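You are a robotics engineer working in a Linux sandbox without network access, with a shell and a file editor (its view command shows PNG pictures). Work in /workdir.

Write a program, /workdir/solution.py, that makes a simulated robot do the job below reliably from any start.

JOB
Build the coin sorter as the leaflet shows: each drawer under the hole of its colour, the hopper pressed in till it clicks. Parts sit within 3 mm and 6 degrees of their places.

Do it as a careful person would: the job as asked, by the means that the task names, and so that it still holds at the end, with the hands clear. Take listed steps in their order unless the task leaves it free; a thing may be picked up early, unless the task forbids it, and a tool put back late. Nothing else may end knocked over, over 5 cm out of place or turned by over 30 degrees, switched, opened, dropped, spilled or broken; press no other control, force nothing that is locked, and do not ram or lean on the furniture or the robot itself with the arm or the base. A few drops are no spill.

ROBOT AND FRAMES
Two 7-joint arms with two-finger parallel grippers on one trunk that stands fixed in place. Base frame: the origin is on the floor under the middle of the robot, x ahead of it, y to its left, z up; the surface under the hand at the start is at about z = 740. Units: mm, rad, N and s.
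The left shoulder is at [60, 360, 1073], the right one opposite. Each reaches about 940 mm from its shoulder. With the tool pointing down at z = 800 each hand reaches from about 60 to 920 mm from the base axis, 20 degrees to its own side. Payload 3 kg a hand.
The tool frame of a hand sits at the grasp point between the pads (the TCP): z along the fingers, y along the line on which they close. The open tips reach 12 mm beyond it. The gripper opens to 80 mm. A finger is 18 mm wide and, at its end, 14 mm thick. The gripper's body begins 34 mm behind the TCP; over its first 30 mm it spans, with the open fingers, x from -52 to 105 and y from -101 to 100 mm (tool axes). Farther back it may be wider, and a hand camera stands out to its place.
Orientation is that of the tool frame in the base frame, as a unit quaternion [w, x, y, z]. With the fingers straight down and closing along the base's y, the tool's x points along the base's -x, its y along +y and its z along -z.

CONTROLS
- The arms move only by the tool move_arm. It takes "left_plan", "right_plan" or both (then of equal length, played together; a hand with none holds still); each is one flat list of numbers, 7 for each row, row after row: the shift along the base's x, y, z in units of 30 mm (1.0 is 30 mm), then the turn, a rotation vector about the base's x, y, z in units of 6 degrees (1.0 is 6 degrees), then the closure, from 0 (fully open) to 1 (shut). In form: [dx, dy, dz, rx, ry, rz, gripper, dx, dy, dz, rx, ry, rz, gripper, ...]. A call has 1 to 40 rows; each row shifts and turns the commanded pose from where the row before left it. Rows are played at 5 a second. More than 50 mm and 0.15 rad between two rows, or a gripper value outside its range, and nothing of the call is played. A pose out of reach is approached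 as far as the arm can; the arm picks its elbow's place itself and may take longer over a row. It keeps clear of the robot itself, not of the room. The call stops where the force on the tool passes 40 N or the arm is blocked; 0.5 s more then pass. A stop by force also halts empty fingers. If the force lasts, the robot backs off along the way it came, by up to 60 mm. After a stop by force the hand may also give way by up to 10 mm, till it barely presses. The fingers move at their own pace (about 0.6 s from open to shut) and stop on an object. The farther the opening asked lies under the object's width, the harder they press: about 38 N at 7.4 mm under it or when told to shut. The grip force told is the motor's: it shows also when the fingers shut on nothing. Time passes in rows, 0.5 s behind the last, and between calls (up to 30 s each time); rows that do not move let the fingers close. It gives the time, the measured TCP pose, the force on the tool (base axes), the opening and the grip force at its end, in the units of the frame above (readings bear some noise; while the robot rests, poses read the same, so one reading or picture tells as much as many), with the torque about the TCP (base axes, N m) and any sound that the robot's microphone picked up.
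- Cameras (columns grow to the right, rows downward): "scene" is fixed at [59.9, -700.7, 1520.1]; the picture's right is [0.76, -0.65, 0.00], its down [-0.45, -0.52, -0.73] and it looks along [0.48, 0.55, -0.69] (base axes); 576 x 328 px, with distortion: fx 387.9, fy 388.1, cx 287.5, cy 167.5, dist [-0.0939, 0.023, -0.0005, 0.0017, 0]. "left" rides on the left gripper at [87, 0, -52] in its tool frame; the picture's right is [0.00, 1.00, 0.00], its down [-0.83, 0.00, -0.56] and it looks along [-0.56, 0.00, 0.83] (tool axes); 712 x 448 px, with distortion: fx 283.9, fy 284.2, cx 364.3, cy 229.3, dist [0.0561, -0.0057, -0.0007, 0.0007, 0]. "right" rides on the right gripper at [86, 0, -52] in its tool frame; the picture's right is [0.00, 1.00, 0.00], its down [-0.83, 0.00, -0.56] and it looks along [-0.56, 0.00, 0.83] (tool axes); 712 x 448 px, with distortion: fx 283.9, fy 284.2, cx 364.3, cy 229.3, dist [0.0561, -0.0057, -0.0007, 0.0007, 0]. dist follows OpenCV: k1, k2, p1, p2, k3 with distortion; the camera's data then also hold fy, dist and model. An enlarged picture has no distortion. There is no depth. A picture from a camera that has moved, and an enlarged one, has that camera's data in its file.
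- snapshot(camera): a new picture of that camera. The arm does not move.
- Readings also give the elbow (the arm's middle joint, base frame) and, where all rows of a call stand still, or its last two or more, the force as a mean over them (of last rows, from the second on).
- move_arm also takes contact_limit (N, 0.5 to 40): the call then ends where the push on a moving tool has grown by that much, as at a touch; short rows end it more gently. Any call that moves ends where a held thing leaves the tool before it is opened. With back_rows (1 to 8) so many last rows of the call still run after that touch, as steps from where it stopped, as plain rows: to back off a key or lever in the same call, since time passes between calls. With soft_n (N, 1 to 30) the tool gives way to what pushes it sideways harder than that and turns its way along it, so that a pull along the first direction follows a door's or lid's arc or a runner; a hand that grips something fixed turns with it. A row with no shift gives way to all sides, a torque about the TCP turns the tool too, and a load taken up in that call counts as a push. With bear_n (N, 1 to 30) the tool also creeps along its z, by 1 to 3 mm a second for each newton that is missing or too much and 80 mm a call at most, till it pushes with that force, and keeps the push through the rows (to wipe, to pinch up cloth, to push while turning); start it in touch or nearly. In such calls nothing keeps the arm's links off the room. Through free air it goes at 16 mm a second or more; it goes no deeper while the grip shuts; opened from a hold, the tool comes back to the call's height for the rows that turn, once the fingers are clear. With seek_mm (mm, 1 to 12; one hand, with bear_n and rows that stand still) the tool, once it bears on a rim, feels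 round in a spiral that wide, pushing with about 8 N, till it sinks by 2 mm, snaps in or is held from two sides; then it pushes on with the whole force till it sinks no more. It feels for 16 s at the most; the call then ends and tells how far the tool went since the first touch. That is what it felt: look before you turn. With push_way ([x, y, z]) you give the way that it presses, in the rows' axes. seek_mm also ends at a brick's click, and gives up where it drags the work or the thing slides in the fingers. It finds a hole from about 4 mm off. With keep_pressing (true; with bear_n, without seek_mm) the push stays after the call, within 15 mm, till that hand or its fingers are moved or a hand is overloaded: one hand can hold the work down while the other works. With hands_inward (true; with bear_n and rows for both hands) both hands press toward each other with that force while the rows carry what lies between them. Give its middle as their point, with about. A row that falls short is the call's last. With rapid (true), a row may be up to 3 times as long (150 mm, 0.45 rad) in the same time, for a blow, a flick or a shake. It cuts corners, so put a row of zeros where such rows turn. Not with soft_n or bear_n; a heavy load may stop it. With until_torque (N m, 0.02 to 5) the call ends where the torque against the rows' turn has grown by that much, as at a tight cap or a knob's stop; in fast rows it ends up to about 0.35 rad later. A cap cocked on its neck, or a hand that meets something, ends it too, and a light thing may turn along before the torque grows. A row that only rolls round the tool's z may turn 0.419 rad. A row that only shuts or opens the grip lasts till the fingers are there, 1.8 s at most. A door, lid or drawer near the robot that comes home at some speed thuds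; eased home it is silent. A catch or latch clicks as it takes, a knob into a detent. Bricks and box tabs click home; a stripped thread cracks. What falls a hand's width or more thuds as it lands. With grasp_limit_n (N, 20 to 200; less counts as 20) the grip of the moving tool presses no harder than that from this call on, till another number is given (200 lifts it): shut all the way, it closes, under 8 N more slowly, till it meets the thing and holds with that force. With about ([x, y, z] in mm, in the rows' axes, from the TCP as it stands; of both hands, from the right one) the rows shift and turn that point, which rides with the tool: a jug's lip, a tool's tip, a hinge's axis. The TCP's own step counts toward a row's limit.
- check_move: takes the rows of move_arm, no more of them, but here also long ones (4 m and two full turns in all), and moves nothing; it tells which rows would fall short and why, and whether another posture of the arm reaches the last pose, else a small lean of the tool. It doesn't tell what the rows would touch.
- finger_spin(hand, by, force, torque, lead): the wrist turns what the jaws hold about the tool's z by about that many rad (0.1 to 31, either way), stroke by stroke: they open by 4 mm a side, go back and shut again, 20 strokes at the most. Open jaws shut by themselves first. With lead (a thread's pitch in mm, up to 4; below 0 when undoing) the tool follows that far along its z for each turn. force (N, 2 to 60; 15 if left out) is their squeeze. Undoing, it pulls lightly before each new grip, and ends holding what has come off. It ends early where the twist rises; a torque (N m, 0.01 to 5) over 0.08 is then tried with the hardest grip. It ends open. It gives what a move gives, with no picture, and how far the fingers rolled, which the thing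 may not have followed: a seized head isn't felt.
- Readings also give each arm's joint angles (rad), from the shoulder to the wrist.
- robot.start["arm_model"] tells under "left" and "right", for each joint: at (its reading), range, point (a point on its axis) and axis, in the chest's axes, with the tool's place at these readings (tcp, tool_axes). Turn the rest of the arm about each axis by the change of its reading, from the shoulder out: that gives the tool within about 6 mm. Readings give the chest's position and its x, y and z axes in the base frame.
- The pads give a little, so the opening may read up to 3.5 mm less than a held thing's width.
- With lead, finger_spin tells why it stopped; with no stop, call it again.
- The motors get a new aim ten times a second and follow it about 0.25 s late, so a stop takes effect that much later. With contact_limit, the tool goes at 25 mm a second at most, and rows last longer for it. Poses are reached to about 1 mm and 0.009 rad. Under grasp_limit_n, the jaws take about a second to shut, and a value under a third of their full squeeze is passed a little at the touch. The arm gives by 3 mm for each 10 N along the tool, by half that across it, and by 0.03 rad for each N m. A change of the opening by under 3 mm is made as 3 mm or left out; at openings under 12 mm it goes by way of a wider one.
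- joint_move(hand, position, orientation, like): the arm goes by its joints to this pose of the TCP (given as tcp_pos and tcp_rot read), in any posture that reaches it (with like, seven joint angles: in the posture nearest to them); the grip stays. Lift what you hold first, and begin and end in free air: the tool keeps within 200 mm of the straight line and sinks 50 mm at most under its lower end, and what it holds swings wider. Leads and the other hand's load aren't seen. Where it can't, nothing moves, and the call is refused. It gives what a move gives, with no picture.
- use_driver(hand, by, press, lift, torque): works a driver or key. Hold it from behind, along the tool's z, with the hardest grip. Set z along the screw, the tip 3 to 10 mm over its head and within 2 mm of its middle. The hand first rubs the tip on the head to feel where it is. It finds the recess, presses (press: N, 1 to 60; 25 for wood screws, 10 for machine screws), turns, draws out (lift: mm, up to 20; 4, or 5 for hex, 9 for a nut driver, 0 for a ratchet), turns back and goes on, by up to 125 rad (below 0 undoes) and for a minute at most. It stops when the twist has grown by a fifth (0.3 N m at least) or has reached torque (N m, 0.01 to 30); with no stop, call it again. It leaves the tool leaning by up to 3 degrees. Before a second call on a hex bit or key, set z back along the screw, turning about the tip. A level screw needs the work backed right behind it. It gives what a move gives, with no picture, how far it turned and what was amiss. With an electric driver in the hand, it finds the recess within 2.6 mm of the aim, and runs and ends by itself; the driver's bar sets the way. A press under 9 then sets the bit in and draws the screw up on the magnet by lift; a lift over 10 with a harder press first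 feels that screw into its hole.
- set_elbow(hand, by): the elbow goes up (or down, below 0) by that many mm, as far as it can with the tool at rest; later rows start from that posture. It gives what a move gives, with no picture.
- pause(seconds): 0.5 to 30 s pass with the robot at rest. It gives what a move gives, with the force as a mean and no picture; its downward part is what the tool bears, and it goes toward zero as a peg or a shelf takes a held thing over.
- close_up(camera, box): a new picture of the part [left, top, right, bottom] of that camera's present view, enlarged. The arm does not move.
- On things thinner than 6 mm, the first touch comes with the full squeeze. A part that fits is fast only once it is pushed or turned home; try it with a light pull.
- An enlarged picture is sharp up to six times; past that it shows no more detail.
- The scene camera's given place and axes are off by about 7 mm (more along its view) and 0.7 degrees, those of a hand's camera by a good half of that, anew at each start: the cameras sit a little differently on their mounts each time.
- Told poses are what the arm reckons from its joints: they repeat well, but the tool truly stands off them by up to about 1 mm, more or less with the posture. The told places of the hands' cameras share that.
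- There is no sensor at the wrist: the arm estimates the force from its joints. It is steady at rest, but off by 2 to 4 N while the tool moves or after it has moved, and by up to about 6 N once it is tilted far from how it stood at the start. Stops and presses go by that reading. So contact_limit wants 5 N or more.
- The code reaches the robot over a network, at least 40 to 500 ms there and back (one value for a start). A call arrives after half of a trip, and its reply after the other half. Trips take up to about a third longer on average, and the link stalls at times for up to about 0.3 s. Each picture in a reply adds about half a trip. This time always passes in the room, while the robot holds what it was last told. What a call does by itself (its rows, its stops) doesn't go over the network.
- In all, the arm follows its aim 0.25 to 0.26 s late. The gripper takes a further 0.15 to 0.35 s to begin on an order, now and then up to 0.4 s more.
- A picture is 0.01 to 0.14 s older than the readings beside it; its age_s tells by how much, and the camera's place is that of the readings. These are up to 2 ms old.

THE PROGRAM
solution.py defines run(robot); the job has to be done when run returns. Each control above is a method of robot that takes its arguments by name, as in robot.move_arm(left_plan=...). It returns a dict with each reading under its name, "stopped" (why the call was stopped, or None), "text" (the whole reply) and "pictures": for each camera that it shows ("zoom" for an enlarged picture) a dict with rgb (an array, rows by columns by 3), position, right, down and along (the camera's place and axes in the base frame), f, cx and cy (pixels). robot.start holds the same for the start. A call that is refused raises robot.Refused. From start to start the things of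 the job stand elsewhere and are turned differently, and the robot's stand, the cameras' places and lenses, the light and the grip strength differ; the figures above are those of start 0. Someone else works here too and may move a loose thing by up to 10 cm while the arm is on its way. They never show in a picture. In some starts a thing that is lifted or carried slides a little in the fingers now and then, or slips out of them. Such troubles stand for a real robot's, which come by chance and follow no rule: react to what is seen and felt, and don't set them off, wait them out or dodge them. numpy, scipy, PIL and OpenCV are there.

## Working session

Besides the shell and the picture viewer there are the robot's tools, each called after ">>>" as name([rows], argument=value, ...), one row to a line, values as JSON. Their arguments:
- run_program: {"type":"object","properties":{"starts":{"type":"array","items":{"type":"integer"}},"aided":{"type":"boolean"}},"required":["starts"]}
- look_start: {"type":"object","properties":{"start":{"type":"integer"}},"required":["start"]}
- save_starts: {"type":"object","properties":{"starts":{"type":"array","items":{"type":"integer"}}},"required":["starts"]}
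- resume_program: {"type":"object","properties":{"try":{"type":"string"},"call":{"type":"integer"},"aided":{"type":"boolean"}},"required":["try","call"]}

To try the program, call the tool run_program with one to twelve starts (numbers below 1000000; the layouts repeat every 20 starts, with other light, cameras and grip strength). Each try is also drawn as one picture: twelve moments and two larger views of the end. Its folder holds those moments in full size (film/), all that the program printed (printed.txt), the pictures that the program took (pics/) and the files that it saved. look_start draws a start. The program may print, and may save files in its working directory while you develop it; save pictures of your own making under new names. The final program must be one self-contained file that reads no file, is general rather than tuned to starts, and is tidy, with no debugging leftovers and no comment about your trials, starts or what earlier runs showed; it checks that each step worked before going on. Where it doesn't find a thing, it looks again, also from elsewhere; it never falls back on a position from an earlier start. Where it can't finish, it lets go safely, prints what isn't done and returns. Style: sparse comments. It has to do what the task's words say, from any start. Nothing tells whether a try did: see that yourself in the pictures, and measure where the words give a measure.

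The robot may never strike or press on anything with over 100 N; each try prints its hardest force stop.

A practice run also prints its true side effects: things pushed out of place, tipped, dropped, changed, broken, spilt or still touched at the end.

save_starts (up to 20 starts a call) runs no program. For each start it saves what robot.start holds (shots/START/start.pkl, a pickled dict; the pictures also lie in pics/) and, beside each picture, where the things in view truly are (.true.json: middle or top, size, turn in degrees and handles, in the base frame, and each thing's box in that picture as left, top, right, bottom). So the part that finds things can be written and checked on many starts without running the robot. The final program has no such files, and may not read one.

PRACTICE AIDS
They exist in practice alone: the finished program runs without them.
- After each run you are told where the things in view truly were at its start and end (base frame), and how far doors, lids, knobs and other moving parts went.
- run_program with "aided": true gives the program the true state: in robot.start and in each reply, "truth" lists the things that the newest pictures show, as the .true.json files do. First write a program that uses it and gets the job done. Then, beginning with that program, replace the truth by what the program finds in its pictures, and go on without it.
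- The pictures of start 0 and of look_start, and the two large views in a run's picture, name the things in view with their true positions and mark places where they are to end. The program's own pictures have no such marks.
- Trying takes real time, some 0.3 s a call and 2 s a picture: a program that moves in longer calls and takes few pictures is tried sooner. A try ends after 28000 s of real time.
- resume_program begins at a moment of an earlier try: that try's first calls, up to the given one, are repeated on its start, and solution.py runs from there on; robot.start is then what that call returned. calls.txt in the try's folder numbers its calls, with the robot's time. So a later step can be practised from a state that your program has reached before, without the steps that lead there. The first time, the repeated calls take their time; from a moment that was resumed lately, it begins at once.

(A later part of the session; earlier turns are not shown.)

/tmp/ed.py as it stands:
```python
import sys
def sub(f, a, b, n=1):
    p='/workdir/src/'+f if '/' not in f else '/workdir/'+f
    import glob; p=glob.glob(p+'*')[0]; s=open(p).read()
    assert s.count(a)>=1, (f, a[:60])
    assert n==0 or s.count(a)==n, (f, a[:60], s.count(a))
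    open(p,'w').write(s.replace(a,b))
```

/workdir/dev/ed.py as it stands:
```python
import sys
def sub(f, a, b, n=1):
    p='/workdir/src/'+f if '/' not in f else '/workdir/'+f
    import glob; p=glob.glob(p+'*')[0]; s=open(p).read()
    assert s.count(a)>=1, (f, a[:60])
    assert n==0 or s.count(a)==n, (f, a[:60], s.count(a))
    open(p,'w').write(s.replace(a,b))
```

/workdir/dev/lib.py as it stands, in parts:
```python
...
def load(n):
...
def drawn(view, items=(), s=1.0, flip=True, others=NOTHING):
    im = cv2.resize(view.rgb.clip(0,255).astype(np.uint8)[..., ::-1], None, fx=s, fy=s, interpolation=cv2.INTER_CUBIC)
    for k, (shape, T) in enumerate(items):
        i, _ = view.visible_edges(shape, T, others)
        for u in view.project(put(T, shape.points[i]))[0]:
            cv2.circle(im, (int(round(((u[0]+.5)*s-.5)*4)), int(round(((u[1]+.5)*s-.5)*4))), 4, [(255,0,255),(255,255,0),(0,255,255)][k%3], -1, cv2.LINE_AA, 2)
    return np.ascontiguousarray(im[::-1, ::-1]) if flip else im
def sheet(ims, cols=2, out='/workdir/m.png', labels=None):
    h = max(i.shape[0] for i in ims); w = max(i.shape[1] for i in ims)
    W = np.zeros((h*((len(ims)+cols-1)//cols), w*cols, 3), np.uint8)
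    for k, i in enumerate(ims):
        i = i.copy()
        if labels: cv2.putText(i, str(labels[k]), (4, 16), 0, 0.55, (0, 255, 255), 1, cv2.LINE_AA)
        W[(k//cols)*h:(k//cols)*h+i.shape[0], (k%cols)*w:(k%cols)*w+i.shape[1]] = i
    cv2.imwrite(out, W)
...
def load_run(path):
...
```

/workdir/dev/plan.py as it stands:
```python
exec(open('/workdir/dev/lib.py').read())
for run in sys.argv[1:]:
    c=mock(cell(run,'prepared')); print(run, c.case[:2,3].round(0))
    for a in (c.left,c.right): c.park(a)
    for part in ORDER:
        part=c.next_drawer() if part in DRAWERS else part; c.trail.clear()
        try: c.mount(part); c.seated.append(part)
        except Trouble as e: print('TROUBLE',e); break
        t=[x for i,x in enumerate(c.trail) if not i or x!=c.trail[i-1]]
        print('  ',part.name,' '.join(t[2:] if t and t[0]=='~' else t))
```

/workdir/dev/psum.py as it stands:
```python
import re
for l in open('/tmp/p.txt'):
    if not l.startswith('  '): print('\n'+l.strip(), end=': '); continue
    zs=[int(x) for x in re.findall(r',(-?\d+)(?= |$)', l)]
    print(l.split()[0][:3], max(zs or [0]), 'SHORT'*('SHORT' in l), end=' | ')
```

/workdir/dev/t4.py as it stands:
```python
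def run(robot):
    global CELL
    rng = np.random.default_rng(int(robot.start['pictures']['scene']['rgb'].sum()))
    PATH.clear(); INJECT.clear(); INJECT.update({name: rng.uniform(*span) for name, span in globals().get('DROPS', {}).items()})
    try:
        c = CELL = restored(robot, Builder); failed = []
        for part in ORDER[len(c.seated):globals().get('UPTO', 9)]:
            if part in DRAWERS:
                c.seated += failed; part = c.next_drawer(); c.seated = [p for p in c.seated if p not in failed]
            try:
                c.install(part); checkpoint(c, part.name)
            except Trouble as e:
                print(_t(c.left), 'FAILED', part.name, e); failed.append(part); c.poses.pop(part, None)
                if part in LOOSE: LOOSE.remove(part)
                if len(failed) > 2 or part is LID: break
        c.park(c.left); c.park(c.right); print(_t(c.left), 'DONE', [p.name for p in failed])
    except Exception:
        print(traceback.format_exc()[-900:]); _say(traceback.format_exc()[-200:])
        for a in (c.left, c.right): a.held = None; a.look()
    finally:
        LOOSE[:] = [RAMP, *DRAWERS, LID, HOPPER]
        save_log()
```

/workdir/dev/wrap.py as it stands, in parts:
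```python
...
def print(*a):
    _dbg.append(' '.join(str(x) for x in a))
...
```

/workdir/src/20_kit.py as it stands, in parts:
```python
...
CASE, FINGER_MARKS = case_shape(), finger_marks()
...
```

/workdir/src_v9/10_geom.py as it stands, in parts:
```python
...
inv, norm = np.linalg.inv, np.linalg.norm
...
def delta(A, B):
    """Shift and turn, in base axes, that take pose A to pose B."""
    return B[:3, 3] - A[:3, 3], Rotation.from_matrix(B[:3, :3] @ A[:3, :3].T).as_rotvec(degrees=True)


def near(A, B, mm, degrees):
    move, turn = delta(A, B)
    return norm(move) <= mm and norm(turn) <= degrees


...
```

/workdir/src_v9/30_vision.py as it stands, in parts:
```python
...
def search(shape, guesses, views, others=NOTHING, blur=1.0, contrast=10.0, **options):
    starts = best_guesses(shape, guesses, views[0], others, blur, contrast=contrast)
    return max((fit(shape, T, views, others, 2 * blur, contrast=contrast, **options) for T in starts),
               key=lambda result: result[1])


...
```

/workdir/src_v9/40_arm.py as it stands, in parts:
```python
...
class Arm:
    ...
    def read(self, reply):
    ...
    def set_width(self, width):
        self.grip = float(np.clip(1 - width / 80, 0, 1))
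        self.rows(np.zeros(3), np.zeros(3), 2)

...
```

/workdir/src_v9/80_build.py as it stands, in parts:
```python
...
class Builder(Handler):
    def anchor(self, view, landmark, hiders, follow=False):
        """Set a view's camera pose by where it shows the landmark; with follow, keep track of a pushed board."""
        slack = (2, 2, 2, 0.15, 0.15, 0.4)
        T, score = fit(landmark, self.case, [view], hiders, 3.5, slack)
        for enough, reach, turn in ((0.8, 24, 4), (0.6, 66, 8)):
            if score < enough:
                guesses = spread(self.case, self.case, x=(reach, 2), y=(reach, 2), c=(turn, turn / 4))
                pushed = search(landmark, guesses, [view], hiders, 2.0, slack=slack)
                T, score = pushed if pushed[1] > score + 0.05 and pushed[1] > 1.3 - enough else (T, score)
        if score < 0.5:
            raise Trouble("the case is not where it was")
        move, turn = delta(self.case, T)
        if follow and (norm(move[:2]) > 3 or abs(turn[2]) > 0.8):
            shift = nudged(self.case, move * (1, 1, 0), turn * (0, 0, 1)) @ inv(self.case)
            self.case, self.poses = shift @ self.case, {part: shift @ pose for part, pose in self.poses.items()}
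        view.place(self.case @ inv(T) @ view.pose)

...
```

```bash
cd /workdir; cat > /tmp/r.py <<'EOF'
exec(open('/workdir/dev/lib.py').read())
for path in sorted(glob.glob('/workdir/runs/03[2-7]_*/log.pkl')+glob.glob('/workdir/runs/04[1-3]_*/log.pkl')):
    log=pickle.load(open(path,'rb')); F=log['fits']; out=[]
    byview={}
    for f in F:
        if len(f['views'])==1: byview.setdefault(f['views'][0][0],[]).append(f)
    for k,fs in byview.items():
        names=[f['name'] for f in fs]
        if names[0]=='case' and 'lid' in names and log['views'][k]['width']<8:
            cs=[f for f in fs if f['name']=='case']; t=inv(cs[0]['start'])@log['views'][k]['tool']
            out.append('%s cam%+d %.2f%s %s'%(log['views'][k]['arm'][0],np.sign(t[1,0]),cs[0]['score'],'' if len(cs)==1 else '>%.2f'%max(f['score'] for f in cs[1:]),np.r_[delta(cs[0]['start'],cs[0]['T'])[0]].round(1)))
    print(path.split('/')[-2],out)
EOF
python3 /tmp/r.py
```

```text
032_start102 []
032_start104 []
032_start105 []
032_start108 []
032_start110 []
032_start111 []
033_start112 []
033_start117 []
034_start121 ['r cam+1 0.78>0.85 [-1.2  0.4  0.2]']
034_start127 ['r cam+1 0.79>0.81 [0.6 1.6 1. ]']
034_start129 ['r cam+1 0.88 [1.2 0.4 0.2]']
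034_start131 ['r cam+1 0.90 [-0.1  0.2 -0. ]']
034_start134 ['r cam+1 0.85 [ 0.4 -0.3 -0.3]']
034_start138 ['r cam+1 0.92 [0.1 0.7 0.4]']
035_start140 ['r cam+1 0.84 [ 0.1 -1.1 -0.8]']
035_start142 ['r cam+1 0.83 [ 0.7 -0.   0.6]']
035_start145 ['r cam+1 0.91 [ 0.   0.4 -0.7]']
035_start146 ['r cam+1 0.91 [-0.9  0.3  0.3]']
036_start162 []
036_start165 []
036_start167 []
037_start181 []
037_start183 []
037_start189 []
037_start196 []
041_start201 ['r cam+1 0.88 [ 0.  -0.5  0.3]']
041_start203 ['r cam+1 0.73>0.76 [ 1.  -0.8 -0.8]']
041_start205 ['r cam+1 0.90 [-0.4  0.4 -0.5]']
041_start209 ['r cam+1 0.87 [ 0.  -0.3 -1.1]']
041_start213 ['r cam+1 0.72>0.72 [ 0.6 -0.1 -0.5]']
042_start221 []
042_start223 []
042_start229 []
042_start236 []
043_start242 []
043_start247 ['r cam+1 0.73>0.80 [1.  0.2 0.9]', 'r cam+1 0.75>0.76 [1.4 0.6 0.9]']
043_start252 ['r cam+1 0.69>0.83 [ 1.6 -1.3 -1.2]', 'r cam+1 0.81 [ 0.2 -0.4  1.1]', 'r cam+1 0.78>0.83 [-0.7  0.2  0.3]']
043_start258 ['r cam+1 0.88 [-0.5 -0.7 -0.7]']
```

```bash
cd /workdir; cat > /tmp/r.py <<'EOF'
exec(open('/workdir/dev/lib.py').read())
ims=[];L=[]
for run in ('034_start121','041_start203','043_start247','043_start252','041_start213','034_start138'):
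    log,V=load_run('/workdir/runs/'+run); byview={}
    for f in log['fits']:
        if len(f['views'])==1: byview.setdefault(f['views'][0][0],[]).append(f)
    for k,fs in byview.items():
        names=[f['name'] for f in fs]
        if names[0]=='case' and 'lid' in names and log['views'][k]['width']<8:
            cs=[f for f in fs if f['name']=='case']
            print(run,k,[(round(float(f['score']),2),np.r_[delta(cs[0]['start'],f['T'])].round(1)) for f in cs])
            ims.append(drawn(V[k],[(CASE,cs[0]['T'])],1.3,others=cs[0]['others'])[:, :520]); L.append(run); break
sheet(ims,3,labels=L)
EOF
python3 /tmp/r.py
```

```text
034_start121 84 [(0.78, array([-1.2,  0.4,  0.2,  0.1,  0. , -0.6])), (0.85, array([-2. ,  0.5,  0.3,  0. , -0. ,  0. ])), (0.58, array([ 4.2, -0.7, -0.3,  0. , -0. ,  0.8])), (0.76, array([ 1.6, -5.1, -2.6,  0.1, -0. , -0. ]))]
041_start203 89 [(0.73, array([ 1. , -0.8, -0.8,  0. ,  0. ,  0.2])), (0.73, array([ 0.9, -0.8, -0.8,  0. ,  0. ,  0.2])), (0.76, array([ 2.8, -4. , -2.3,  0.1,  0. ,  0.3])), (0.72, array([-1.9,  6.2,  1.6, -0. , -0. ,  0.2]))]
043_start247 124 [(0.73, array([ 1. ,  0.2,  0.9,  0.1, -0.1, -0.1])), (0.8, array([ 1.1,  0. ,  0.6, -0. , -0. , -0.6])), (0.69, array([ 3. , -5.6, -1. ,  0.1, -0. , -0.3])), (0.55, array([ 2.8,  0.3, -0.7,  0.1, -0. , -0.1]))]
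043_start252 120 [(0.69, array([ 1.6, -1.3, -1.2,  0.1,  0. , -0.3])), (0.69, array([ 1.6, -1.2, -1.2,  0.1,  0. , -0.3])), (0.81, array([ 2.5, -4.6, -1.6,  0.1, -0. ,  0.2])), (0.83, array([-1.2,  3.6,  1.4, -0. , -0. ,  0.1]))]
041_start213 83 [(0.72, array([ 0.6, -0.1, -0.5,  0. , -0. ,  0. ])), (0.72, array([ 0.6, -0.1, -0.5,  0. , -0. ,  0. ])), (0.7, array([ 2.1, -5.7, -2. ,  0.1, -0. ,  0. ])), (0.61, array([ 5.9,  0.1, -0.3, -0. , -0. ,  1.2]))]
034_start138 89 [(0.92, array([ 0.1,  0.7,  0.4,  0.1, -0. , -0.2]))]
```

View /workdir/m.png

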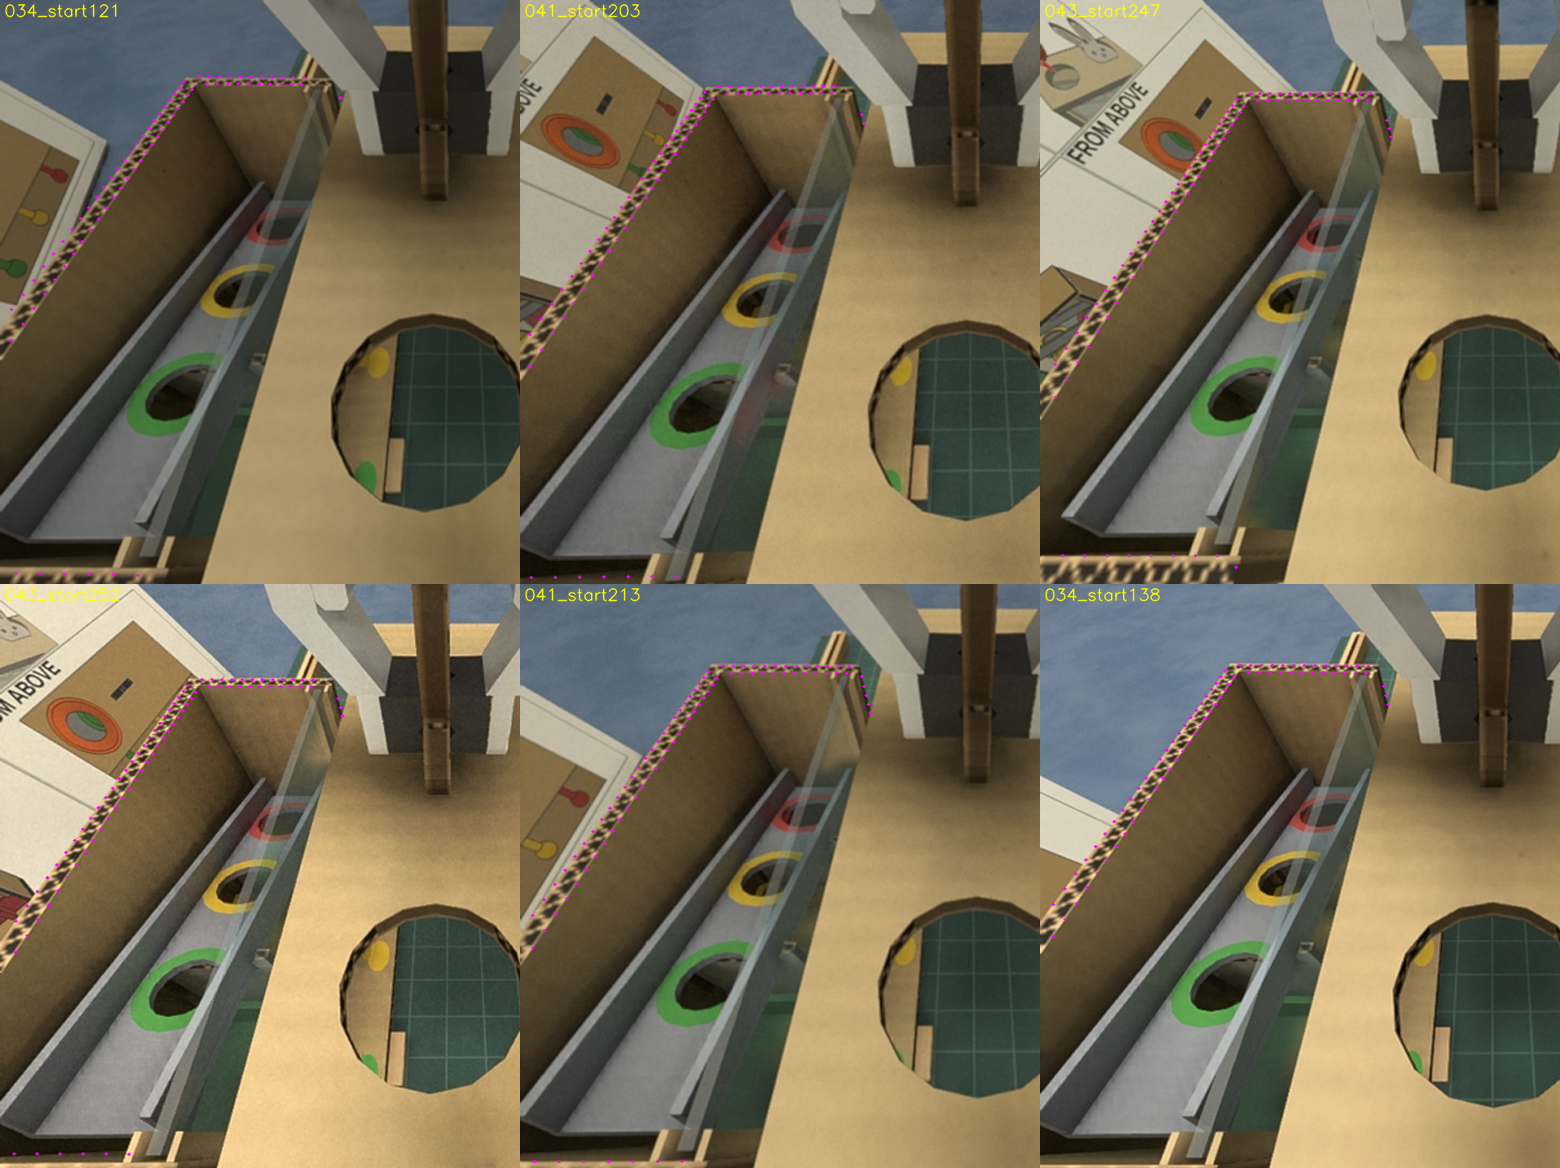

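```bash
cd /workdir; cat > /tmp/r.py <<'EOF'
exec(open('/workdir/dev/lib.py').read())
n=0; stats={}
for path in sorted(glob.glob('/workdir/runs/0[34]*/log.pkl')):
    log=pickle.load(open(path,'rb')); byview={}
    for f in log['fits']:
        if len(f['views'])==1: byview.setdefault(f['views'][0][0],[]).append(f)
    for k,fs in byview.items():
        cs=[f for f in fs if f['name'] in('case','landmark')]
        if not cs or cs[0]['a'][:1]!=(3.5,): continue
        n+=1; others={f['name'] for f in log['fits'] if k in [a for a,_ in f['views']]}-{'case','landmark'}
        key=(','.join(sorted(o.split()[-1] for o in others)),log['views'][k]['width']<75 and 'held' or 'free'); stats.setdefault(key,[]).append(cs[0]['score'])
        best=max(cs,key=lambda f:f['score'])
        if best['score']>cs[0]['score']+0.05 and not near(best['T'],cs[0]['T'],1.5,1):
            print(path.split('/')[-2],k,key,round(float(cs[0]['score']),2),round(float(best['score']),2),np.r_[delta(cs[0]['start'],best['T'])].round(1))
print(n)
for k,v in sorted(stats.items()): print(k,len(v),np.percentile(v,[0,5,25,50]))
EOF
python3 /tmp/r.py
```

```text
031_start69 108 ('hopper', 'held') 0.68 0.76 [-0.2 -1.3 -0.1  0.1  0.  -0.1]
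032_start110 114 ('pane', 'held') 0.5 0.81 [ 0.5 -0.4  4.2 -0.2  0.  -0.4]
032_start110 122 ('pane', 'held') 0.62 0.67 [-6.3 -0.4  5.1 -0.2  0.1 -0.3]
032_start110 125 ('pane', 'held') 0.75 0.83 [ 1.9 12.2  0.2 -0.   0.  -1. ]
032_start110 126 ('pane', 'held') 0.35 0.64 [-2.9 -8.9  2.   0.3 -0.  -1. ]
032_start110 128 ('pane', 'held') 0.4 0.59 [-1.8 -9.3  0.8  0.1  0.  -1.1]
032_start110 129 ('pane', 'held') 0.33 0.57 [-0.4 -7.8  0.1  0.  -0.1  2.8]
032_start110 131 ('pane', 'held') 0.39 0.62 [ 3.3 -3.6  0.5 -0.1 -0.  -0.1]
032_start110 143 ('pane', 'held') 0.43 0.88 [ 0.6 -0.6  5.6  0.  -0.1 -0.2]
032_start110 145 ('pane', 'held') 0.46 0.86 [ 0.8 -0.6  5.5  0.  -0.  -0.2]
032_start110 146 ('pane', 'held') 0.74 0.92 [ 1.  -0.2  3.5 -0.  -0.  -0. ]
032_start110 147 ('pane', 'held') 0.46 0.86 [ 0.7 -0.6  5.6  0.  -0.  -0.2]
032_start110 148 ('pane', 'held') 0.61 0.91 [ 9.5  0.3 -1.7  0.1 -0.1 -0.6]
032_start110 150 ('pane', 'held') 0.42 0.73 [-8.9 -1.5 -0.8  0.2 -0.1  0.1]
032_start110 152 ('pane', 'held') 0.68 0.76 [ 4.1 -0.2 -0.1 -0.1 -0.1 -1.7]
032_start110 156 ('pane', 'held') 0.43 0.7 [-4.8  0.7  1.4  0.2 -0.   1.3]
032_start110 158 ('pane', 'held') 0.6 0.84 [-7.2 -1.6  2.7  0.  -0.   0. ]
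032_start110 159 ('pane', 'held') 0.46 0.55 [ 6.   1.   1.9  0.2 -0.1 -0.7]
032_start110 161 ('pane', 'held') 0.46 0.59 [ 5.9  1.   2.2  0.1 -0.1 -0.7]
032_start110 162 ('pane', 'held') 0.68 0.74 [ 0.5 14.5 -1.1  0.1 -0.  -0.2]
032_start110 163 ('pane', 'held') 0.28 0.57 [  5.5 -13.6   0.7   0.   -0.1  -1.1]
032_start110 164 ('pane', 'held') 0.57 0.77 [ 5.9 -8.7  1.1  0.   0.  -1.1]
032_start110 165 ('pane', 'held') 0.42 0.56 [-0.6 -5.   1.1  0.2 -0.1 -0. ]
032_start110 166 ('pane', 'held') 0.72 0.84 [ 1.4 -3.8  5.4  0.2  0.1  0.1]
034_start127 39 ('ramp', 'held') 0.67 0.79 [-0.2  0.5  1.9  0.  -0.1 -0. ]
035_start146 127 ('hopper', 'held') 0.33 0.53 [-19.7  -0.4  -0.9   0.1   0.    1. ]
035_start146 128 ('hopper', 'held') 0.35 0.5 [-12.7  -1.4  -1.8   0.    0.   -0.3]
035_start146 129 ('', 'held') 0.39 0.45 [-14.9   8.8  -1.2  -0.1   0.1   0.6]
035_start146 260 ('hopper', 'held') 0.38 0.5 [-6.5  9.1 -1.8 -0.   0.1  0.6]
037_start181 42 ('divider', 'held') 0.52 0.91 [ 0.8  1.5  1.4  0.  -0.   0.1]
037_start183 119 ('ramp', 'held') 0.52 0.91 [ -2.1 -10.    0.    0.   -0.    0.1]
043_start242 177 ('drawer', 'held') 0.31 0.78 [-25.2   4.1   1.6   0.   -0.   -0.4]
043_start242 178 ('', 'free') 0.29 0.86 [53.  -4.1 -0.1  0.  -0.   0. ]
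043_start242 194 ('drawer', 'held') 0.33 0.95 [ 6.  -1.2 -0.5 -0.  -0.  -0.2]
043_start242 196 ('drawer', 'held') 0.31 0.94 [ 5.5 -0.  -0.6 -0.  -0.  -0.1]
043_start242 198 ('drawer', 'held') 0.24 0.94 [ 4.3 -0.3 -0.6  0.  -0.  -0.1]
043_start242 202 ('drawer', 'held') 0.24 0.55 [12.5 -1.1 -0.4 -0.   0.  -0.5]
043_start242 215 ('drawer', 'held') 0.29 0.65 [11.5 -0.7 -0.4 -0.   0.  -0.4]
043_start252 120 ('lid', 'held') 0.69 0.83 [-1.2  3.6  1.4 -0.  -0.   0.1]
043_start252 124 ('lid', 'held') 0.69 0.94 [ 1.  -3.8 -0.3 -0.   0.  -0.4]
1452
('', 'free') 46 [0.29 0.77 0.89 0.93]
('', 'held') 36 [0.39 0.41 0.93 0.95]
('divider', 'free') 194 [0.8  0.89 0.93 0.95]
('divider', 'held') 346 [0.52 0.85 0.89 0.92]
('drawer', 'held') 175 [0.24 0.83 0.89 0.92]
('hopper', 'held') 89 [0.33 0.68 0.84 0.88]
('lid', 'held') 54 [0.69 0.73 0.85 0.91]
('pane', 'free') 6 [0.83 0.84 0.88 0.89]
('pane', 'held') 287 [0.28 0.54 0.81 0.88]
('ramp', 'held') 219 [0.52 0.79 0.86 0.9 ]
```

```bash
cd /workdir; python3 - <<'EOF'
exec(open('/workdir/dev/ed.py').read())
sub('80','''                pushed = search(landmark, guesses, [view], hiders, 2.0, slack=slack)
                T, score = pushed if pushed[1] > score + 0.05 and pushed[1] > 1.3 - enough else (T, score)
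''','''                pushed, merit = search(landmark, guesses, [view], hiders, 2.0, slack=slack)
                if merit > max(score + (0.05 if near(pushed, T, 2.5, 1) else 0.2), 1.3 - enough):
                    T, score = pushed, merit
''')
EOF
cat res mk; sed -n 80,140p dev/wrap.py; python3 - <<'EOF'
import pickle,glob
for p in sorted(glob.glob('/workdir/runs/04[1-3]*/log.pkl')+glob.glob('/workdir/runs/03[45]*/log.pkl')):
    l=pickle.load(open(p,'rb')); print(p.split('/')[-2],{k:round(v['time']) for k,v in l.get('cp',{}).items() if 'drawer' in k or k=='lid'})
EOF
```

```text
#!/usr/bin/env python3
import sys, pickle, base64, subprocess
run, tag, script = sys.argv[1:4]
cp = pickle.load(open(f'/workdir/runs/{run}/log.pkl', 'rb'))['cp'][tag]
calls = [l.split() for l in open(f'/workdir/runs/{run}/calls.txt')]
n = min(calls, key=lambda c: abs(float(c[1]) - cp['time']))
open('/tmp/cp.py', 'w').write(f"import base64\nCP = pickle.loads(base64.b64decode({base64.b64encode(pickle.dumps(cp))!r}))\n")
subprocess.run(['/workdir/mk', '/tmp/cp.py', script]); print(run, n)
#!/bin/bash
cd /workdir; cat src/*.py dev/wrap.py "$@" > solution.py; python3 -c "import runpy; runpy.run_path('solution.py')"
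    for a in (c.left, c.right): a.held = None
    arm = c.arms_for(point)[0]; arm.set_width(80); c.park(c.other(arm))
    for dist, dirs in ((300, FROM_ABOVE), (240, FROM_ASIDE), (240, FROM_ASIDE[2:])):
        with suppress(Trouble):
            v = c.view_from(arm, point, dist, dirs)
            LOG.setdefault('snaps', []).append(dict(tag=tag, view=v.number, case=c.case, poses={p.name: T for p, T in c.poses.items()}, truth=arm.reply.get('truth')))
_traced(Finder, 'make_out', lambda s, out, part, views, spot, seeds: (print('  make_out', part.name, None if out[0] is None else (put(inv(s.case) @ out[0], part.points.mean(0)).round(0), (inv(s.case) @ out[0])[:3, 2].round(2)), round(out[1], 2), 'v', [v.number for v in views]), LOG.setdefault('outs', []).append(dict(name=part.name, T=out[0], views=[v.number for v in views], spot=spot, seeds=list(seeds), case=s.case, poses={p.name: T for p, T in s.poses.items()}, seated=[p.name for p in s.seated]))))
_traced(Handler, 'rake', lambda s, out, part: print('RAKED', part.name))
_mount = Builder.mount
def _dev_mount(self, part):
    try: return _mount(self, part)
    except (Trouble, Slipped) as e:
        print(_t(self.left), 'MISHAP', e, 'v', len(LOG['views']) - 1); raise
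Builder.mount = _dev_mount
INJECT = {}
_rows = Arm.rows
PATH = {}
def _note(self):
    if self.held and 'CELL' in globals(): PATH.setdefault(self.held.name, []).append(put(inv(CELL.case) @ self.pose @ self.hold, corners(self.held.boxes)))
_traced(Arm, 'read', lambda s, out, r: _note(s))
def show_path(name):
    P = [np.r_[p.mean(0)[:2], p[:, 2].min()].round(0).astype(int) for p in PATH.pop(name, [])]; Q = P[:1]
    for p in P:
        if norm(p - Q[-1]) > 12: Q.append(p)
    print('path', name, ' '.join('%d,%d,%d' % tuple(p) for p in Q))
_traced(Builder, 'install', lambda s, out, part: show_path(part.name))
def _dev_rows(self, move, turn, count, **options):
    name = self.held and self.held.name
    if name in INJECT and norm(move) > 8 and self.grip == 1:
        INJECT[name] -= norm(move)
        if INJECT[name] < 0:
            f = 1 + INJECT.pop(name) / norm(move)
            _rows(self, move * f, turn * f, int(count * f) + 1, **options)
            print(_t(self), 'INJECTED drop', name, put(inv(CELL.case) @ self.held_pose(), self.held.points.mean(0)).round(0))
            self.set_width(self.width + 8); self.set_width(0)
    return _rows(self, move, turn, count, **options)
Arm.rows = _dev_rows

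_jump2 = Arm.jump
def _dev_jump2(self, T, q):
    name = self.held and self.held.name
    if name in INJECT:
        qs = np.linspace(self.joints, q, 21); P = self.forward(qs)[0]; d = np.cumsum(norm(np.diff(P[:, :3, 3], axis=0), axis=1))
        if d[-1] > INJECT[name]:
            k = int(np.searchsorted(d, INJECT.pop(name))) + 1
            with suppress(self.robot.Refused): _jump2(self, P[k], qs[k])
            print(_t(self), 'INJECTED drop (swing)', name, put(inv(CELL.case) @ self.held_pose(), self.held.points.mean(0)).round(0))
            self.set_width(self.width + 8); self.set_width(0)
        else: INJECT[name] -= d[-1]
    return _jump2(self, T, q)
Arm.jump = _dev_jump2
PATIENCE = 2
034_start121 {'yellow drawer': 410, 'red drawer': 469, 'green drawer': 528, 'lid': 586}
034_start127 {'red drawer': 503, 'yellow drawer': 632, 'green drawer': 710, 'lid': 784}
034_start129 {'yellow drawer': 477, 'red drawer': 536, 'green drawer': 660, 'lid': 721}
034_start131 {'green drawer': 395, 'red drawer': 447, 'yellow drawer': 510, 'lid': 571}
034_start134 {'yellow drawer': 662, 'red drawer': 729, 'green drawer': 803, 'lid': 869}
034_start138 {'yellow drawer': 392, 'red drawer': 472, 'green drawer': 531, 'lid': 594}
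035_start140 {'red drawer': 663, 'yellow drawer': 800, 'green drawer': 939, 'lid': 1022}
035_start142 {'yellow drawer': 504, 'red drawer': 605, 'lid': 1639}
035_start145 {'red drawer': 811, 'yellow drawer': 1014, 'green drawer': 1168, 'lid': 1238}
035_start146 {'yellow drawer': 562, 'green drawer': 732, 'red drawer': 804, 'lid': 926}
041_start201 {'yellow drawer': 447, 'green drawer': 516, 'red drawer': 576, 'lid': 641}
041_start203 {'green drawer': 506, 'red drawer': 639, 'yellow drawer': 727, 'lid': 810}
041_start205 {'red drawer': 395, 'yellow drawer': 495, 'green drawer': 557, 'lid': 622}
041_start209 {'yellow drawer': 553, 'red drawer': 646, 'green drawer': 773, 'lid': 852}
041_start213 {'yellow drawer': 415, 'red drawer': 476, 'green drawer': 536, 'lid': 601}
042_start221 {}
042_start223 {}
042_start229 {}
042_start236 {}
043_start242 {}
043_start247 {'red drawer': 564, 'yellow drawer': 679, 'green drawer': 839, 'lid': 974}
043_start252 {'green drawer': 698, 'red drawer': 762, 'yellow drawer': 827, 'lid': 1058}
043_start258 {'yellow drawer': 561, 'red drawer': 617, 'green drawer': 718, 'lid': 833}
```

```bash
cd /workdir; cat > dev/t6.py <<'EOF'
_lu = Builder.line_up
def _drop_lu(self, arm, watch):
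    ok = _lu(self, arm, watch)
    if ok and AT_STATION.get(arm.held.name):
        AT_STATION[arm.held.name] -= 1; print(_t(arm), 'INJECTED drop at station', arm.held.name)
        arm.set_width(arm.width + 8); arm.set_width(0)
    return ok
Builder.line_up = _drop_lu
_run4 = run
def run(robot):
    global AT_STATION
    AT_STATION = dict(STATION_DROPS); _run4(robot)
EOF
(echo "STATION_DROPS={'lid':3}; UPTO=8"; cat dev/t4.py dev/t6.py) > /tmp/s.py; ./res 041_start213 "green drawer" /tmp/s.py
```

```text
041_start213 ['392', '535.6', 's', 'pause']
```

>>> resume_program(try="041_start213", call=392)

```text
start 213: the program crashed; ended at 536 s after 0 calls; force stops 0; side effects: none; picture: runs/048_start213/film.png
truly, at the start (base frame, mm): tall divider middle [693.0, 16.0, 792.0], turned -90.0 degrees; short divider middle [608.0, 16.0, 784.0], turned -90.0 degrees; coin ramp middle [545.0, 204.0, 760.0], turned -98.0 degrees; front pane middle [713.0, -411.0, 786.0], turned -90.0 degrees; yellow coin drawer middle [491.0, -23.0, 761.0], turned -96.0 degrees; red coin drawer middle [484.0, -149.0, 761.0], turned -90.0 degrees; green coin drawer middle [464.0, -245.0, 761.0], turned -166.0 degrees; sorter lid middle [592.0, -396.0, 782.0], turned 87.0 degrees; coin hopper middle [469.0, -426.0, 762.0], turned -72.0 degrees; sorter case middle [647.0, -149.0, 806.0], turned -90.0 degrees; sorter kit board middle [588.0, -149.0, 753.0], turned -90.0 degrees
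truly, at the end (base frame, mm): tall divider middle [660.0, -119.0, 791.0], turned -1.0 degrees; short divider middle [661.0, -179.0, 783.0], turned -1.0 degrees; coin ramp middle [660.0, -151.0, 825.0], turned -90.0 degrees; front pane middle [631.0, -150.0, 826.0], turned -90.0 degrees; yellow coin drawer middle [651.0, -149.0, 771.0], turned -90.0 degrees; red coin drawer middle [651.0, -209.0, 771.0], turned -90.0 degrees; green coin drawer middle [651.0, -90.0, 771.0], turned -90.0 degrees; sorter lid middle [593.0, -396.0, 782.0], turned 87.0 degrees; coin hopper middle [469.0, -426.0, 762.0], turned -72.0 degrees; sorter case middle [648.0, -149.0, 806.0], turned -90.0 degrees; sorter kit board middle [588.0, -149.0, 753.0], turned -90.0 degrees; sorter leaflet middle [923.0, -106.0, 873.0], turned -84.0 degrees
Traceback (most recent call last):
  File "solution.py", line 2084, in run
    AT_STATION = dict(STATION_DROPS); _run4(robot)
                                      ~~~~~^^^^^^^
  File "solution.py", line 2053, in run
    rng = np.random.default_rng(int(robot.start['pictures']['scene']['rgb'].sum()))
                                    ~~~~~~~~~~~~~~~~~~~~~~~^^^^^^^^^
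KeyError: 'scene'
```

```bash
cd /workdir; sed -i "s/int(robot.start\['pictures'\]\['scene'\]\['rgb'\].sum())/int(sum(p['rgb'].sum() for p in robot.start['pictures'].values()) + robot.start['time'])/" dev/t4.py; (echo "STATION_DROPS={'lid':3}; UPTO=8"; cat dev/t4.py dev/t6.py) > /tmp/s.py; ./res 041_start213 "green drawer" /tmp/s.py
```

```text
041_start213 ['392', '535.6', 's', 'pause']
```

>>> resume_program(try="041_start213", call=392)

```text
start 213: the program ran to its end; ended at 930 s after 314 calls; force stops 0; side effects: none; picture: runs/049_start213/film.png
truly, at the start (base frame, mm): tall divider middle [693.0, 16.0, 792.0], turned -90.0 degrees; short divider middle [608.0, 16.0, 784.0], turned -90.0 degrees; coin ramp middle [545.0, 204.0, 760.0], turned -98.0 degrees; front pane middle [713.0, -411.0, 786.0], turned -90.0 degrees; yellow coin drawer middle [491.0, -23.0, 761.0], turned -96.0 degrees; red coin drawer middle [484.0, -149.0, 761.0], turned -90.0 degrees; green coin drawer middle [464.0, -245.0, 761.0], turned -166.0 degrees; sorter lid middle [592.0, -396.0, 782.0], turned 87.0 degrees; coin hopper middle [469.0, -426.0, 762.0], turned -72.0 degrees; sorter case middle [647.0, -149.0, 806.0], turned -90.0 degrees; sorter kit board middle [588.0, -149.0, 753.0], turned -90.0 degrees
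truly, at the end (base frame, mm): tall divider middle [660.0, -120.0, 791.0], turned -1.0 degrees; short divider middle [661.0, -179.0, 783.0], turned -1.0 degrees; coin ramp middle [660.0, -151.0, 825.0], turned -90.0 degrees; front pane middle [632.0, -150.0, 826.0], turned -90.0 degrees; yellow coin drawer middle [651.0, -149.0, 771.0], turned -90.0 degrees; red coin drawer middle [651.0, -209.0, 771.0], turned -90.0 degrees; green coin drawer middle [651.0, -90.0, 771.0], turned -90.0 degrees; sorter lid middle [659.0, -150.0, 890.0], turned -90.0 degrees; coin hopper middle [469.0, -426.0, 762.0], turned -72.0 degrees
```

```bash
cd /workdir; grep -v '^t[0-9]* *gauge\|recheck' runs/049_start213/dbg.txt | cut -c1-200
```

```text
located lid [ -53.6 -247.5   -1.    -0.8    0.1  177.4] 0.9 v 2
t561 grip lid right True 5.8 [  2.  -4.  27.   0.   0. -90.] [ 0.  0. 50.] [ 0.  0. 50.] 
t578 INJECTED drop at station lid
t580   ! right None {'heard': 'thud'} [-1.1 -0.3  0.4] [ 574.  -154.4  908.2]
t536 MISHAP the lid slipped out of the hand v 5
  make_out lid (array([-92.,  18.,   1.]), array([-0.09, -0.01,  1.  ])) 0.84 v [7, 8, 9]
located lid [-90.2  10.3  -2.4   0.1  -5.2  10. ] 0.39 v 9
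t629 grip lid right True 32.6 [  -3.   -4.   23.   69.   -0. -166.] [ 0.  0. 50.] [ 0.  0. 50.] 
t641 LAID [-137.    0.   -4.    0.    0.   -0.]
located lid [-136.9    0.6   -5.    -0.    -0.5    0.5] 0.9 v 15
t670 grip lid right True 5.8 [  2.  -4.  27.   0.   0. -90.] [ 0.  0. 50.] [ 0.  0. 50.] 
t685 INJECTED drop at station lid
t686   ! right None {'heard': 'thud'} [ 2.1 -0.4  1.2] [ 572.7 -153.6  909.2]
t536 MISHAP the lid slipped out of the hand v 20
  make_out lid (array([-76.,   7.,   0.]), array([-0.09,  0.01,  1.  ])) 0.84 v [22, 23, 24]
located lid [-75.7  -0.8  -3.   -0.3  -5.3  -0.3] 0.84 v 24
t734 grip lid right True 32.6 [  -3.   -4.   23.   69.   -0. -166.] [ 0.  0. 50.] [ 0.  0. 50.] 
t744   ! right stopped in row 11 (right hand): the force on the tool changed by as much as was asked; the commanded pose now   [ 2.4 -0.8  0.7] [ 506.8 -153.   776.2]
t748 LAID [-137.    0.   -4.    0.    0.   -0.]
located lid [-136.4   -0.    -4.7   -0.    -0.5    0.1] 0.9 v 30
t774 grip lid right True 5.8 [  2.  -4.  27.   0.   0. -90.] [ 0.  0. 50.] [ 0.  0. 50.] 
t783 INJECTED drop at station lid
t785   ! right None {'heard': 'thud'} [ 0.  -0.9  2.1] [ 573.3 -153.5  909. ]
t536 MISHAP the lid slipped out of the hand v 33
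  make_out lid (array([-75.,   9.,   0.]), array([-0.09,  0.01,  1.  ])) 0.83 v [35, 36, 37]
located lid [-74.5   0.7  -2.9  -0.4  -5.3  -0.2] 0.83 v 37
t832 grip lid right True 32.6 [  -3.   -4.   23.   69.   -0. -166.] [ 0.  0. 50.] [ 0.  0. 50.] 
t845 LAID [-137.    0.   -4.    0.    0.   -0.]
located lid [-137.4    0.    -4.9   -0.1   -0.5    0.3] 0.91 v 43
t873 grip lid right True 5.8 [  2.  -4.  27.   0.   0. -90.] [ 0.  0. 50.] [ 0.  0. 50.] 
t895   ! right stopped in row 7 (right hand): the force on the tool changed by as much as was asked; the commanded pose now l  [ 2.1 -1.1  3.6] [ 662.1 -156.4  897. ]
t896   ! right stopped in row 3 (right hand): the force on the tool changed by as much as was asked; the commanded pose now l  [ 2.2 -1.1  4. ] [ 661.2 -156.2  896.3]
t926 INSPECT lid True 0.92 [-0.3 -0.3  0.7  0.  -0.2  0.1] v 53
path lid -55,-245,22 -55,-245,49 -155,-246,49 -148,-185,52 -141,-125,59 -134,-64,68 -123,-2,78 -74,-3,123 -90,8,16 -90,8,45 -136,-3,45 -137,-2,21 -136,-2,-4 -136,-1,18 -136,-1,45 -124,-3,78 -73,-2,124
t928 DONE []
```

```bash
cd /workdir; uptime; ps aux --sort=-%cpu | head -4 | cut -c1-150; export OMP_NUM_THREADS=1; (timeout 200 python3 dev/mc.py 0 22 > /tmp/m1.txt 2>&1 & timeout 200 python3 dev/plan.py $(cat dev/layouts) > /tmp/p.txt 2>&1; wait); cut -c1-220 /tmp/m1.txt; python3 dev/psum.py | tail -30 | cut -c1-200
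```

```text
 01:39:01 up 20:54,  0 users,  load average: 0.00, 0.05, 0.10
USER       PID %CPU %MEM    VSZ   RSS TTY      STAT START   TIME COMMAND
root         1  0.3  0.3  67224 14176 ?        S<Ll Dec27   5:00 /process_api --firecracker-init --addr 0.0.0.0:2024 --max-ws-buffer-size 32768 --bloc
root      9549  0.3  0.0      0     0 ?        I    Dec27   1:42 [kdamond.0]
0 [747. -49.] ok 8  ['lay yellow drawer', 'lay green drawer']
1 [647. -49.] ok 9  ['lay yellow drawer', 'lay green drawer']
2 [747. -99.] ok 12  ['lay ramp', 'lay red drawer', 'lay yellow drawer']
3 [ 747. -149.] ok 6  []
4 [697.   1.] ok 7  ['lay green drawer', 'lay red drawer']
5 [697.   1.] ok 8  ['lay red drawer', 'lay yellow drawer', 'lay green drawer']
6 [647. -49.] ok 6  []
7 [747. -49.] ok 6  ['lay yellow drawer']
8 [697. -99.] ok 6  ['lay red drawer']
9 [647.   1.] ok 7  ['lay green drawer']
10 [697.   1.] ok 7  ['lay red drawer']
11 [ 547. -149.] ok 7  ['lay red drawer']
12 [697. -99.] ok 6  []
13 [747.   1.] ok 7  ['lay red drawer', 'lay green drawer']
14 [547.   1.] ok 8  ['lay red drawer']
15 [747. -49.] ok 7  ['lay green drawer', 'lay red drawer']
16 [647. -49.] ok 7  ['lay yellow drawer']
17 [697.   1.] ok 6  []
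18 [747. -99.] ok 9  ['lay ramp', 'lay green drawer']
19 [647. -99.] ok 8  ['lay red drawer', 'lay green drawer']
20 [747. -99.] ok 8  ['lay yellow drawer', 'lay red drawer', 'lay green drawer']
21 [597.   1.] ok 6  []

029_start20 [ 597. -149.]: sho 65  | tal 55  | ram 119  | pan 118  | red 38  | yel 89  | gre 39  | lid 123  | hop 125  | 
032_start102 [647. -49.]: sho 66  | tal 55  | ram 119  | pan 118  | yel 39  | red 38  | gre 37  | lid 123  | hop 125  | 
029_start23 [697. -49.]: sho 64  | tal 56  | ram 119  | pan 118  | red 89  | yel 63  | gre 83  | lid 123  | hop 125  | 
032_start104 [647. -99.]: sho 41  | tal 55  | ram 144  | pan 118  | gre 89  | red 38  | yel 64  | lid 123  | hop 125  | 
032_start105 [546. -99.]: sho 66  | tal 55  | ram 169 SHORT | pan 118  | red 38  | yel 88  | gre 39  | lid 208  | hop 125  | 
031_start66 [747. -99.]: sho 42  | tal 56  | ram 124  | pan 146  | gre 39  | red 39  | yel 39  | lid 123  | hop 125  | 
031_start27 [ 747. -149.]: sho 41  | tal 56  | ram 119  | pan 118  | red 38  | yel 89  | gre 63  | lid 123  | hop 125  | 
032_start108 [648.   1.]: sho 41  | tal 56  | ram 119  | pan 118  | red 38  | yel 39  | gre 38  | lid 123  | hop 125  | 
031_start69 [547. -50.]: sho 41  | tal 56  | ram 119  | pan 118  | yel 87  | red 39  | gre 39  | lid 123  | hop 125  | 
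032_start110 [697. -49.]: sho 65  | tal 55  | ram 119  | pan 118  | gre 39  | yel 62  | red 39  | lid 123  | hop 125  | 
033_start112 [546. -99.]: sho 66  | tal 56  | ram 119  | pan 118  | gre 89  | yel 89  | red 39  | lid 253  | hop 125  | 
027_start53 [ 647. -150.]: sho 41  | tal 55  | ram 119  | pan 118  | yel 38  | red 38  | gre 38  | lid 123  | hop 125  | 
031_start35 [ 647. -149.]: sho 41  | tal 55  | ram 119  | pan 118  | yel 89  | gre 38  | red 39  | lid 123  | hop 125  | 
026_start36 [ 597. -148.]: sho 64  | tal 55  | ram 119  | pan 118  | red 64  | gre 37  | yel 88  | lid 123  | hop 125  | 
033_start117 [747. -99.]: sho 41  | tal 55  | ram 119  | pan 118  | yel 63  | red 39  | gre 37  | lid 123  | hop 125  | 
031_start39 [697.   1.]: sho 66  | tal 56  | ram 121  | pan 118  | yel 39  | gre 89  | red 38  | lid 123  | hop 125  | 
```

```bash
cd /workdir; cat src/*.py > solution.py; cp solution.py dev/final_v10.py; python3 -m pyflakes solution.py 2>&1 | head; python3 -c "import runpy; runpy.run_path('solution.py')"; diff dev/final_v9.py solution.py; grep -n "print\|open(" solution.py; awk 'length>140' solution.py | wc -l; head -30 solution.py
```

```text
python3.13: No module named pyflakes
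363c363
<         self.sites = [(grid((1.5,), (-3.8,), 27), 0, 6), (grid((0,), range(-75, 76, 25), 3), 0, 67),
---
>         self.sites = [([(1.5, -3.8, 27)], 0, 6), ([(1.5, -3.8, 19)], 1, 33.6), (grid((0,), range(-75, 76, 25), 3), 0, 67),
1372a1373,1376
>     def misses(self, tool):
>         """How often the hand has been sent to this pose in vain."""
>         return sum(near(tool, miss, 12, 25) for miss in self.missed)
> 
1374c1378
<         """The ways to take a part from where it is, cheapest first; those that have missed before come late."""
---
>         """The ways to take a part from where it is, cheapest first."""
1380c1384
<                 picks.append(Pick(grasp.cost - gap + sum(3 * near(tool, miss, 12, 25) for miss in self.missed), T, grasp, gap < 1.5))
---
>                 picks.append(Pick(grasp.cost - gap + 3 * self.misses(tool), T, grasp, gap < 1.5))
1419a1424
>         self.missed.append(pick.pose @ grasp.pose)
1438c1443
<                 del self.poses[part]
---
>                 del self.poses[part], self.missed[-1]
1441d1445
<         self.missed.append(tool)
1531c1535
<     def free_spots(self, part, needed=NOTHING):
---
>     def free_spots(self, part, needed=NOTHING, briefly=False):
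1533c1537
<         reserved = self.case @ box((-150, 0), (-115, 115), (MAT, 100))
---
>         reserved = NOTHING if briefly else [self.case @ box((-150, 0), (-115, 115), (MAT, 100))]
1542c1546
<                 if on_mat and clearance(T @ part.boxes, np.vstack([obstacles, [reserved]])) > 14 and clearance(hand, obstacles) > 8:
---
>                 if on_mat and clearance(T @ part.boxes, np.vstack([obstacles, reserved])) > 14 and clearance(hand, obstacles) > 8:
1556,1557c1560,1561
<         picks, spots = self.picks(part, all_grasps(part), 2.0), itertools.islice(self.free_spots(part, needed), 0, 240, 4)
<         ready = (T for T in spots if not way or self.choose(part, self.picks(part, part.grasps, 2.5, T), way))
---
>         picks, spots = self.picks(part, all_grasps(part), 2.0), list(itertools.islice(self.free_spots(part, needed, bool(way)), 240))
>         ready = (T for T in spots[::len(spots) // 64 + 1] if not way or self.choose(part, self.picks(part, part.grasps, 2.5, T), way))
1593,1596c1597,1602
<         for rank, shift in enumerate(shifts):
<             for point, yaw, tilt in itertools.product(points, range(0, 360, 30), (0, 30, 45, 56)):
<                 tool = at(*point) @ at(z=2) @ rz(yaw) @ ry(tilt) @ DOWN @ at(9 * (tilt > 0), 0, -12)
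<                 if clearance(tool @ hand, obstacles, 3) > 2 and room(hand, [at(z=40) @ tool, tool, shift @ tool], obstacles) > 2:
---
>         for point, yaw, tilt in itertools.product(points, range(0, 360, 30), (0, 30, 45, 56)):
>             tool = at(*point) @ at(z=2) @ rz(yaw) @ ry(tilt) @ DOWN @ at(9 * (tilt > 0), 0, -12)
>             if clearance(tool @ hand, obstacles, 3) < 2 or room(hand, [at(z=40) @ tool, at(z=12) @ tool], T @ part.boxes) < 2:
>                 continue
>             for rank, shift in enumerate(shifts):
>                 if room(hand, [at(z=40) @ tool, tool, shift @ tool], obstacles) > 2:
1598c1604,1605
<                     options.append((8 * rank + aside + norm(point - middle) / 4 + tilt / 10 + abs(yaw - 180) / 60, tool, shift))
---
>                     cost = aside + norm(point - middle) / 4 + tilt / 10 + abs(yaw - 180) / 60
>                     options.append((8 * rank + 20 * self.misses(tool) + cost, tool, shift))
1605a1613
>                     self.missed.append(tool)
1660,1661c1668,1670
<                 pushed = search(landmark, guesses, [view], hiders, 2.0, slack=slack)
<                 T, score = pushed if pushed[1] > score + 0.05 and pushed[1] > 1.3 - enough else (T, score)
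---
>                 pushed, merit = search(landmark, guesses, [view], hiders, 2.0, slack=slack)
>                 if merit > max(score + (0.05 if near(pushed, T, 2.5, 1) else 0.2), 1.3 - enough):
>                     T, score = pushed, merit
1910:        print(f"Stopped, because {reason}. Not in place: {rest}.")
1
"""Build the coin sorter: dividers, ramp, pane, drawers, lid, hopper.

Lengths are mm, angles degrees, poses 4x4 matrices. The case frame has its origin on
the middle of the case's floor, x toward the back wall and y toward the green bay.
"""
import itertools
from collections import Counter, namedtuple
from contextlib import suppress
from functools import cache

import cv2
import numpy as np
from scipy.optimize import least_squares
from scipy.spatial.transform import Rotation


class Trouble(Exception):
    """A step did not work out."""


class Slipped(Exception):
    """A part has left the fingers."""


# ---------------------------------------------------------------- geometry

def at(x=0.0, y=0.0, z=0.0):
    T = np.eye(4)
    T[:3, 3] = x, y, z
    return T
```

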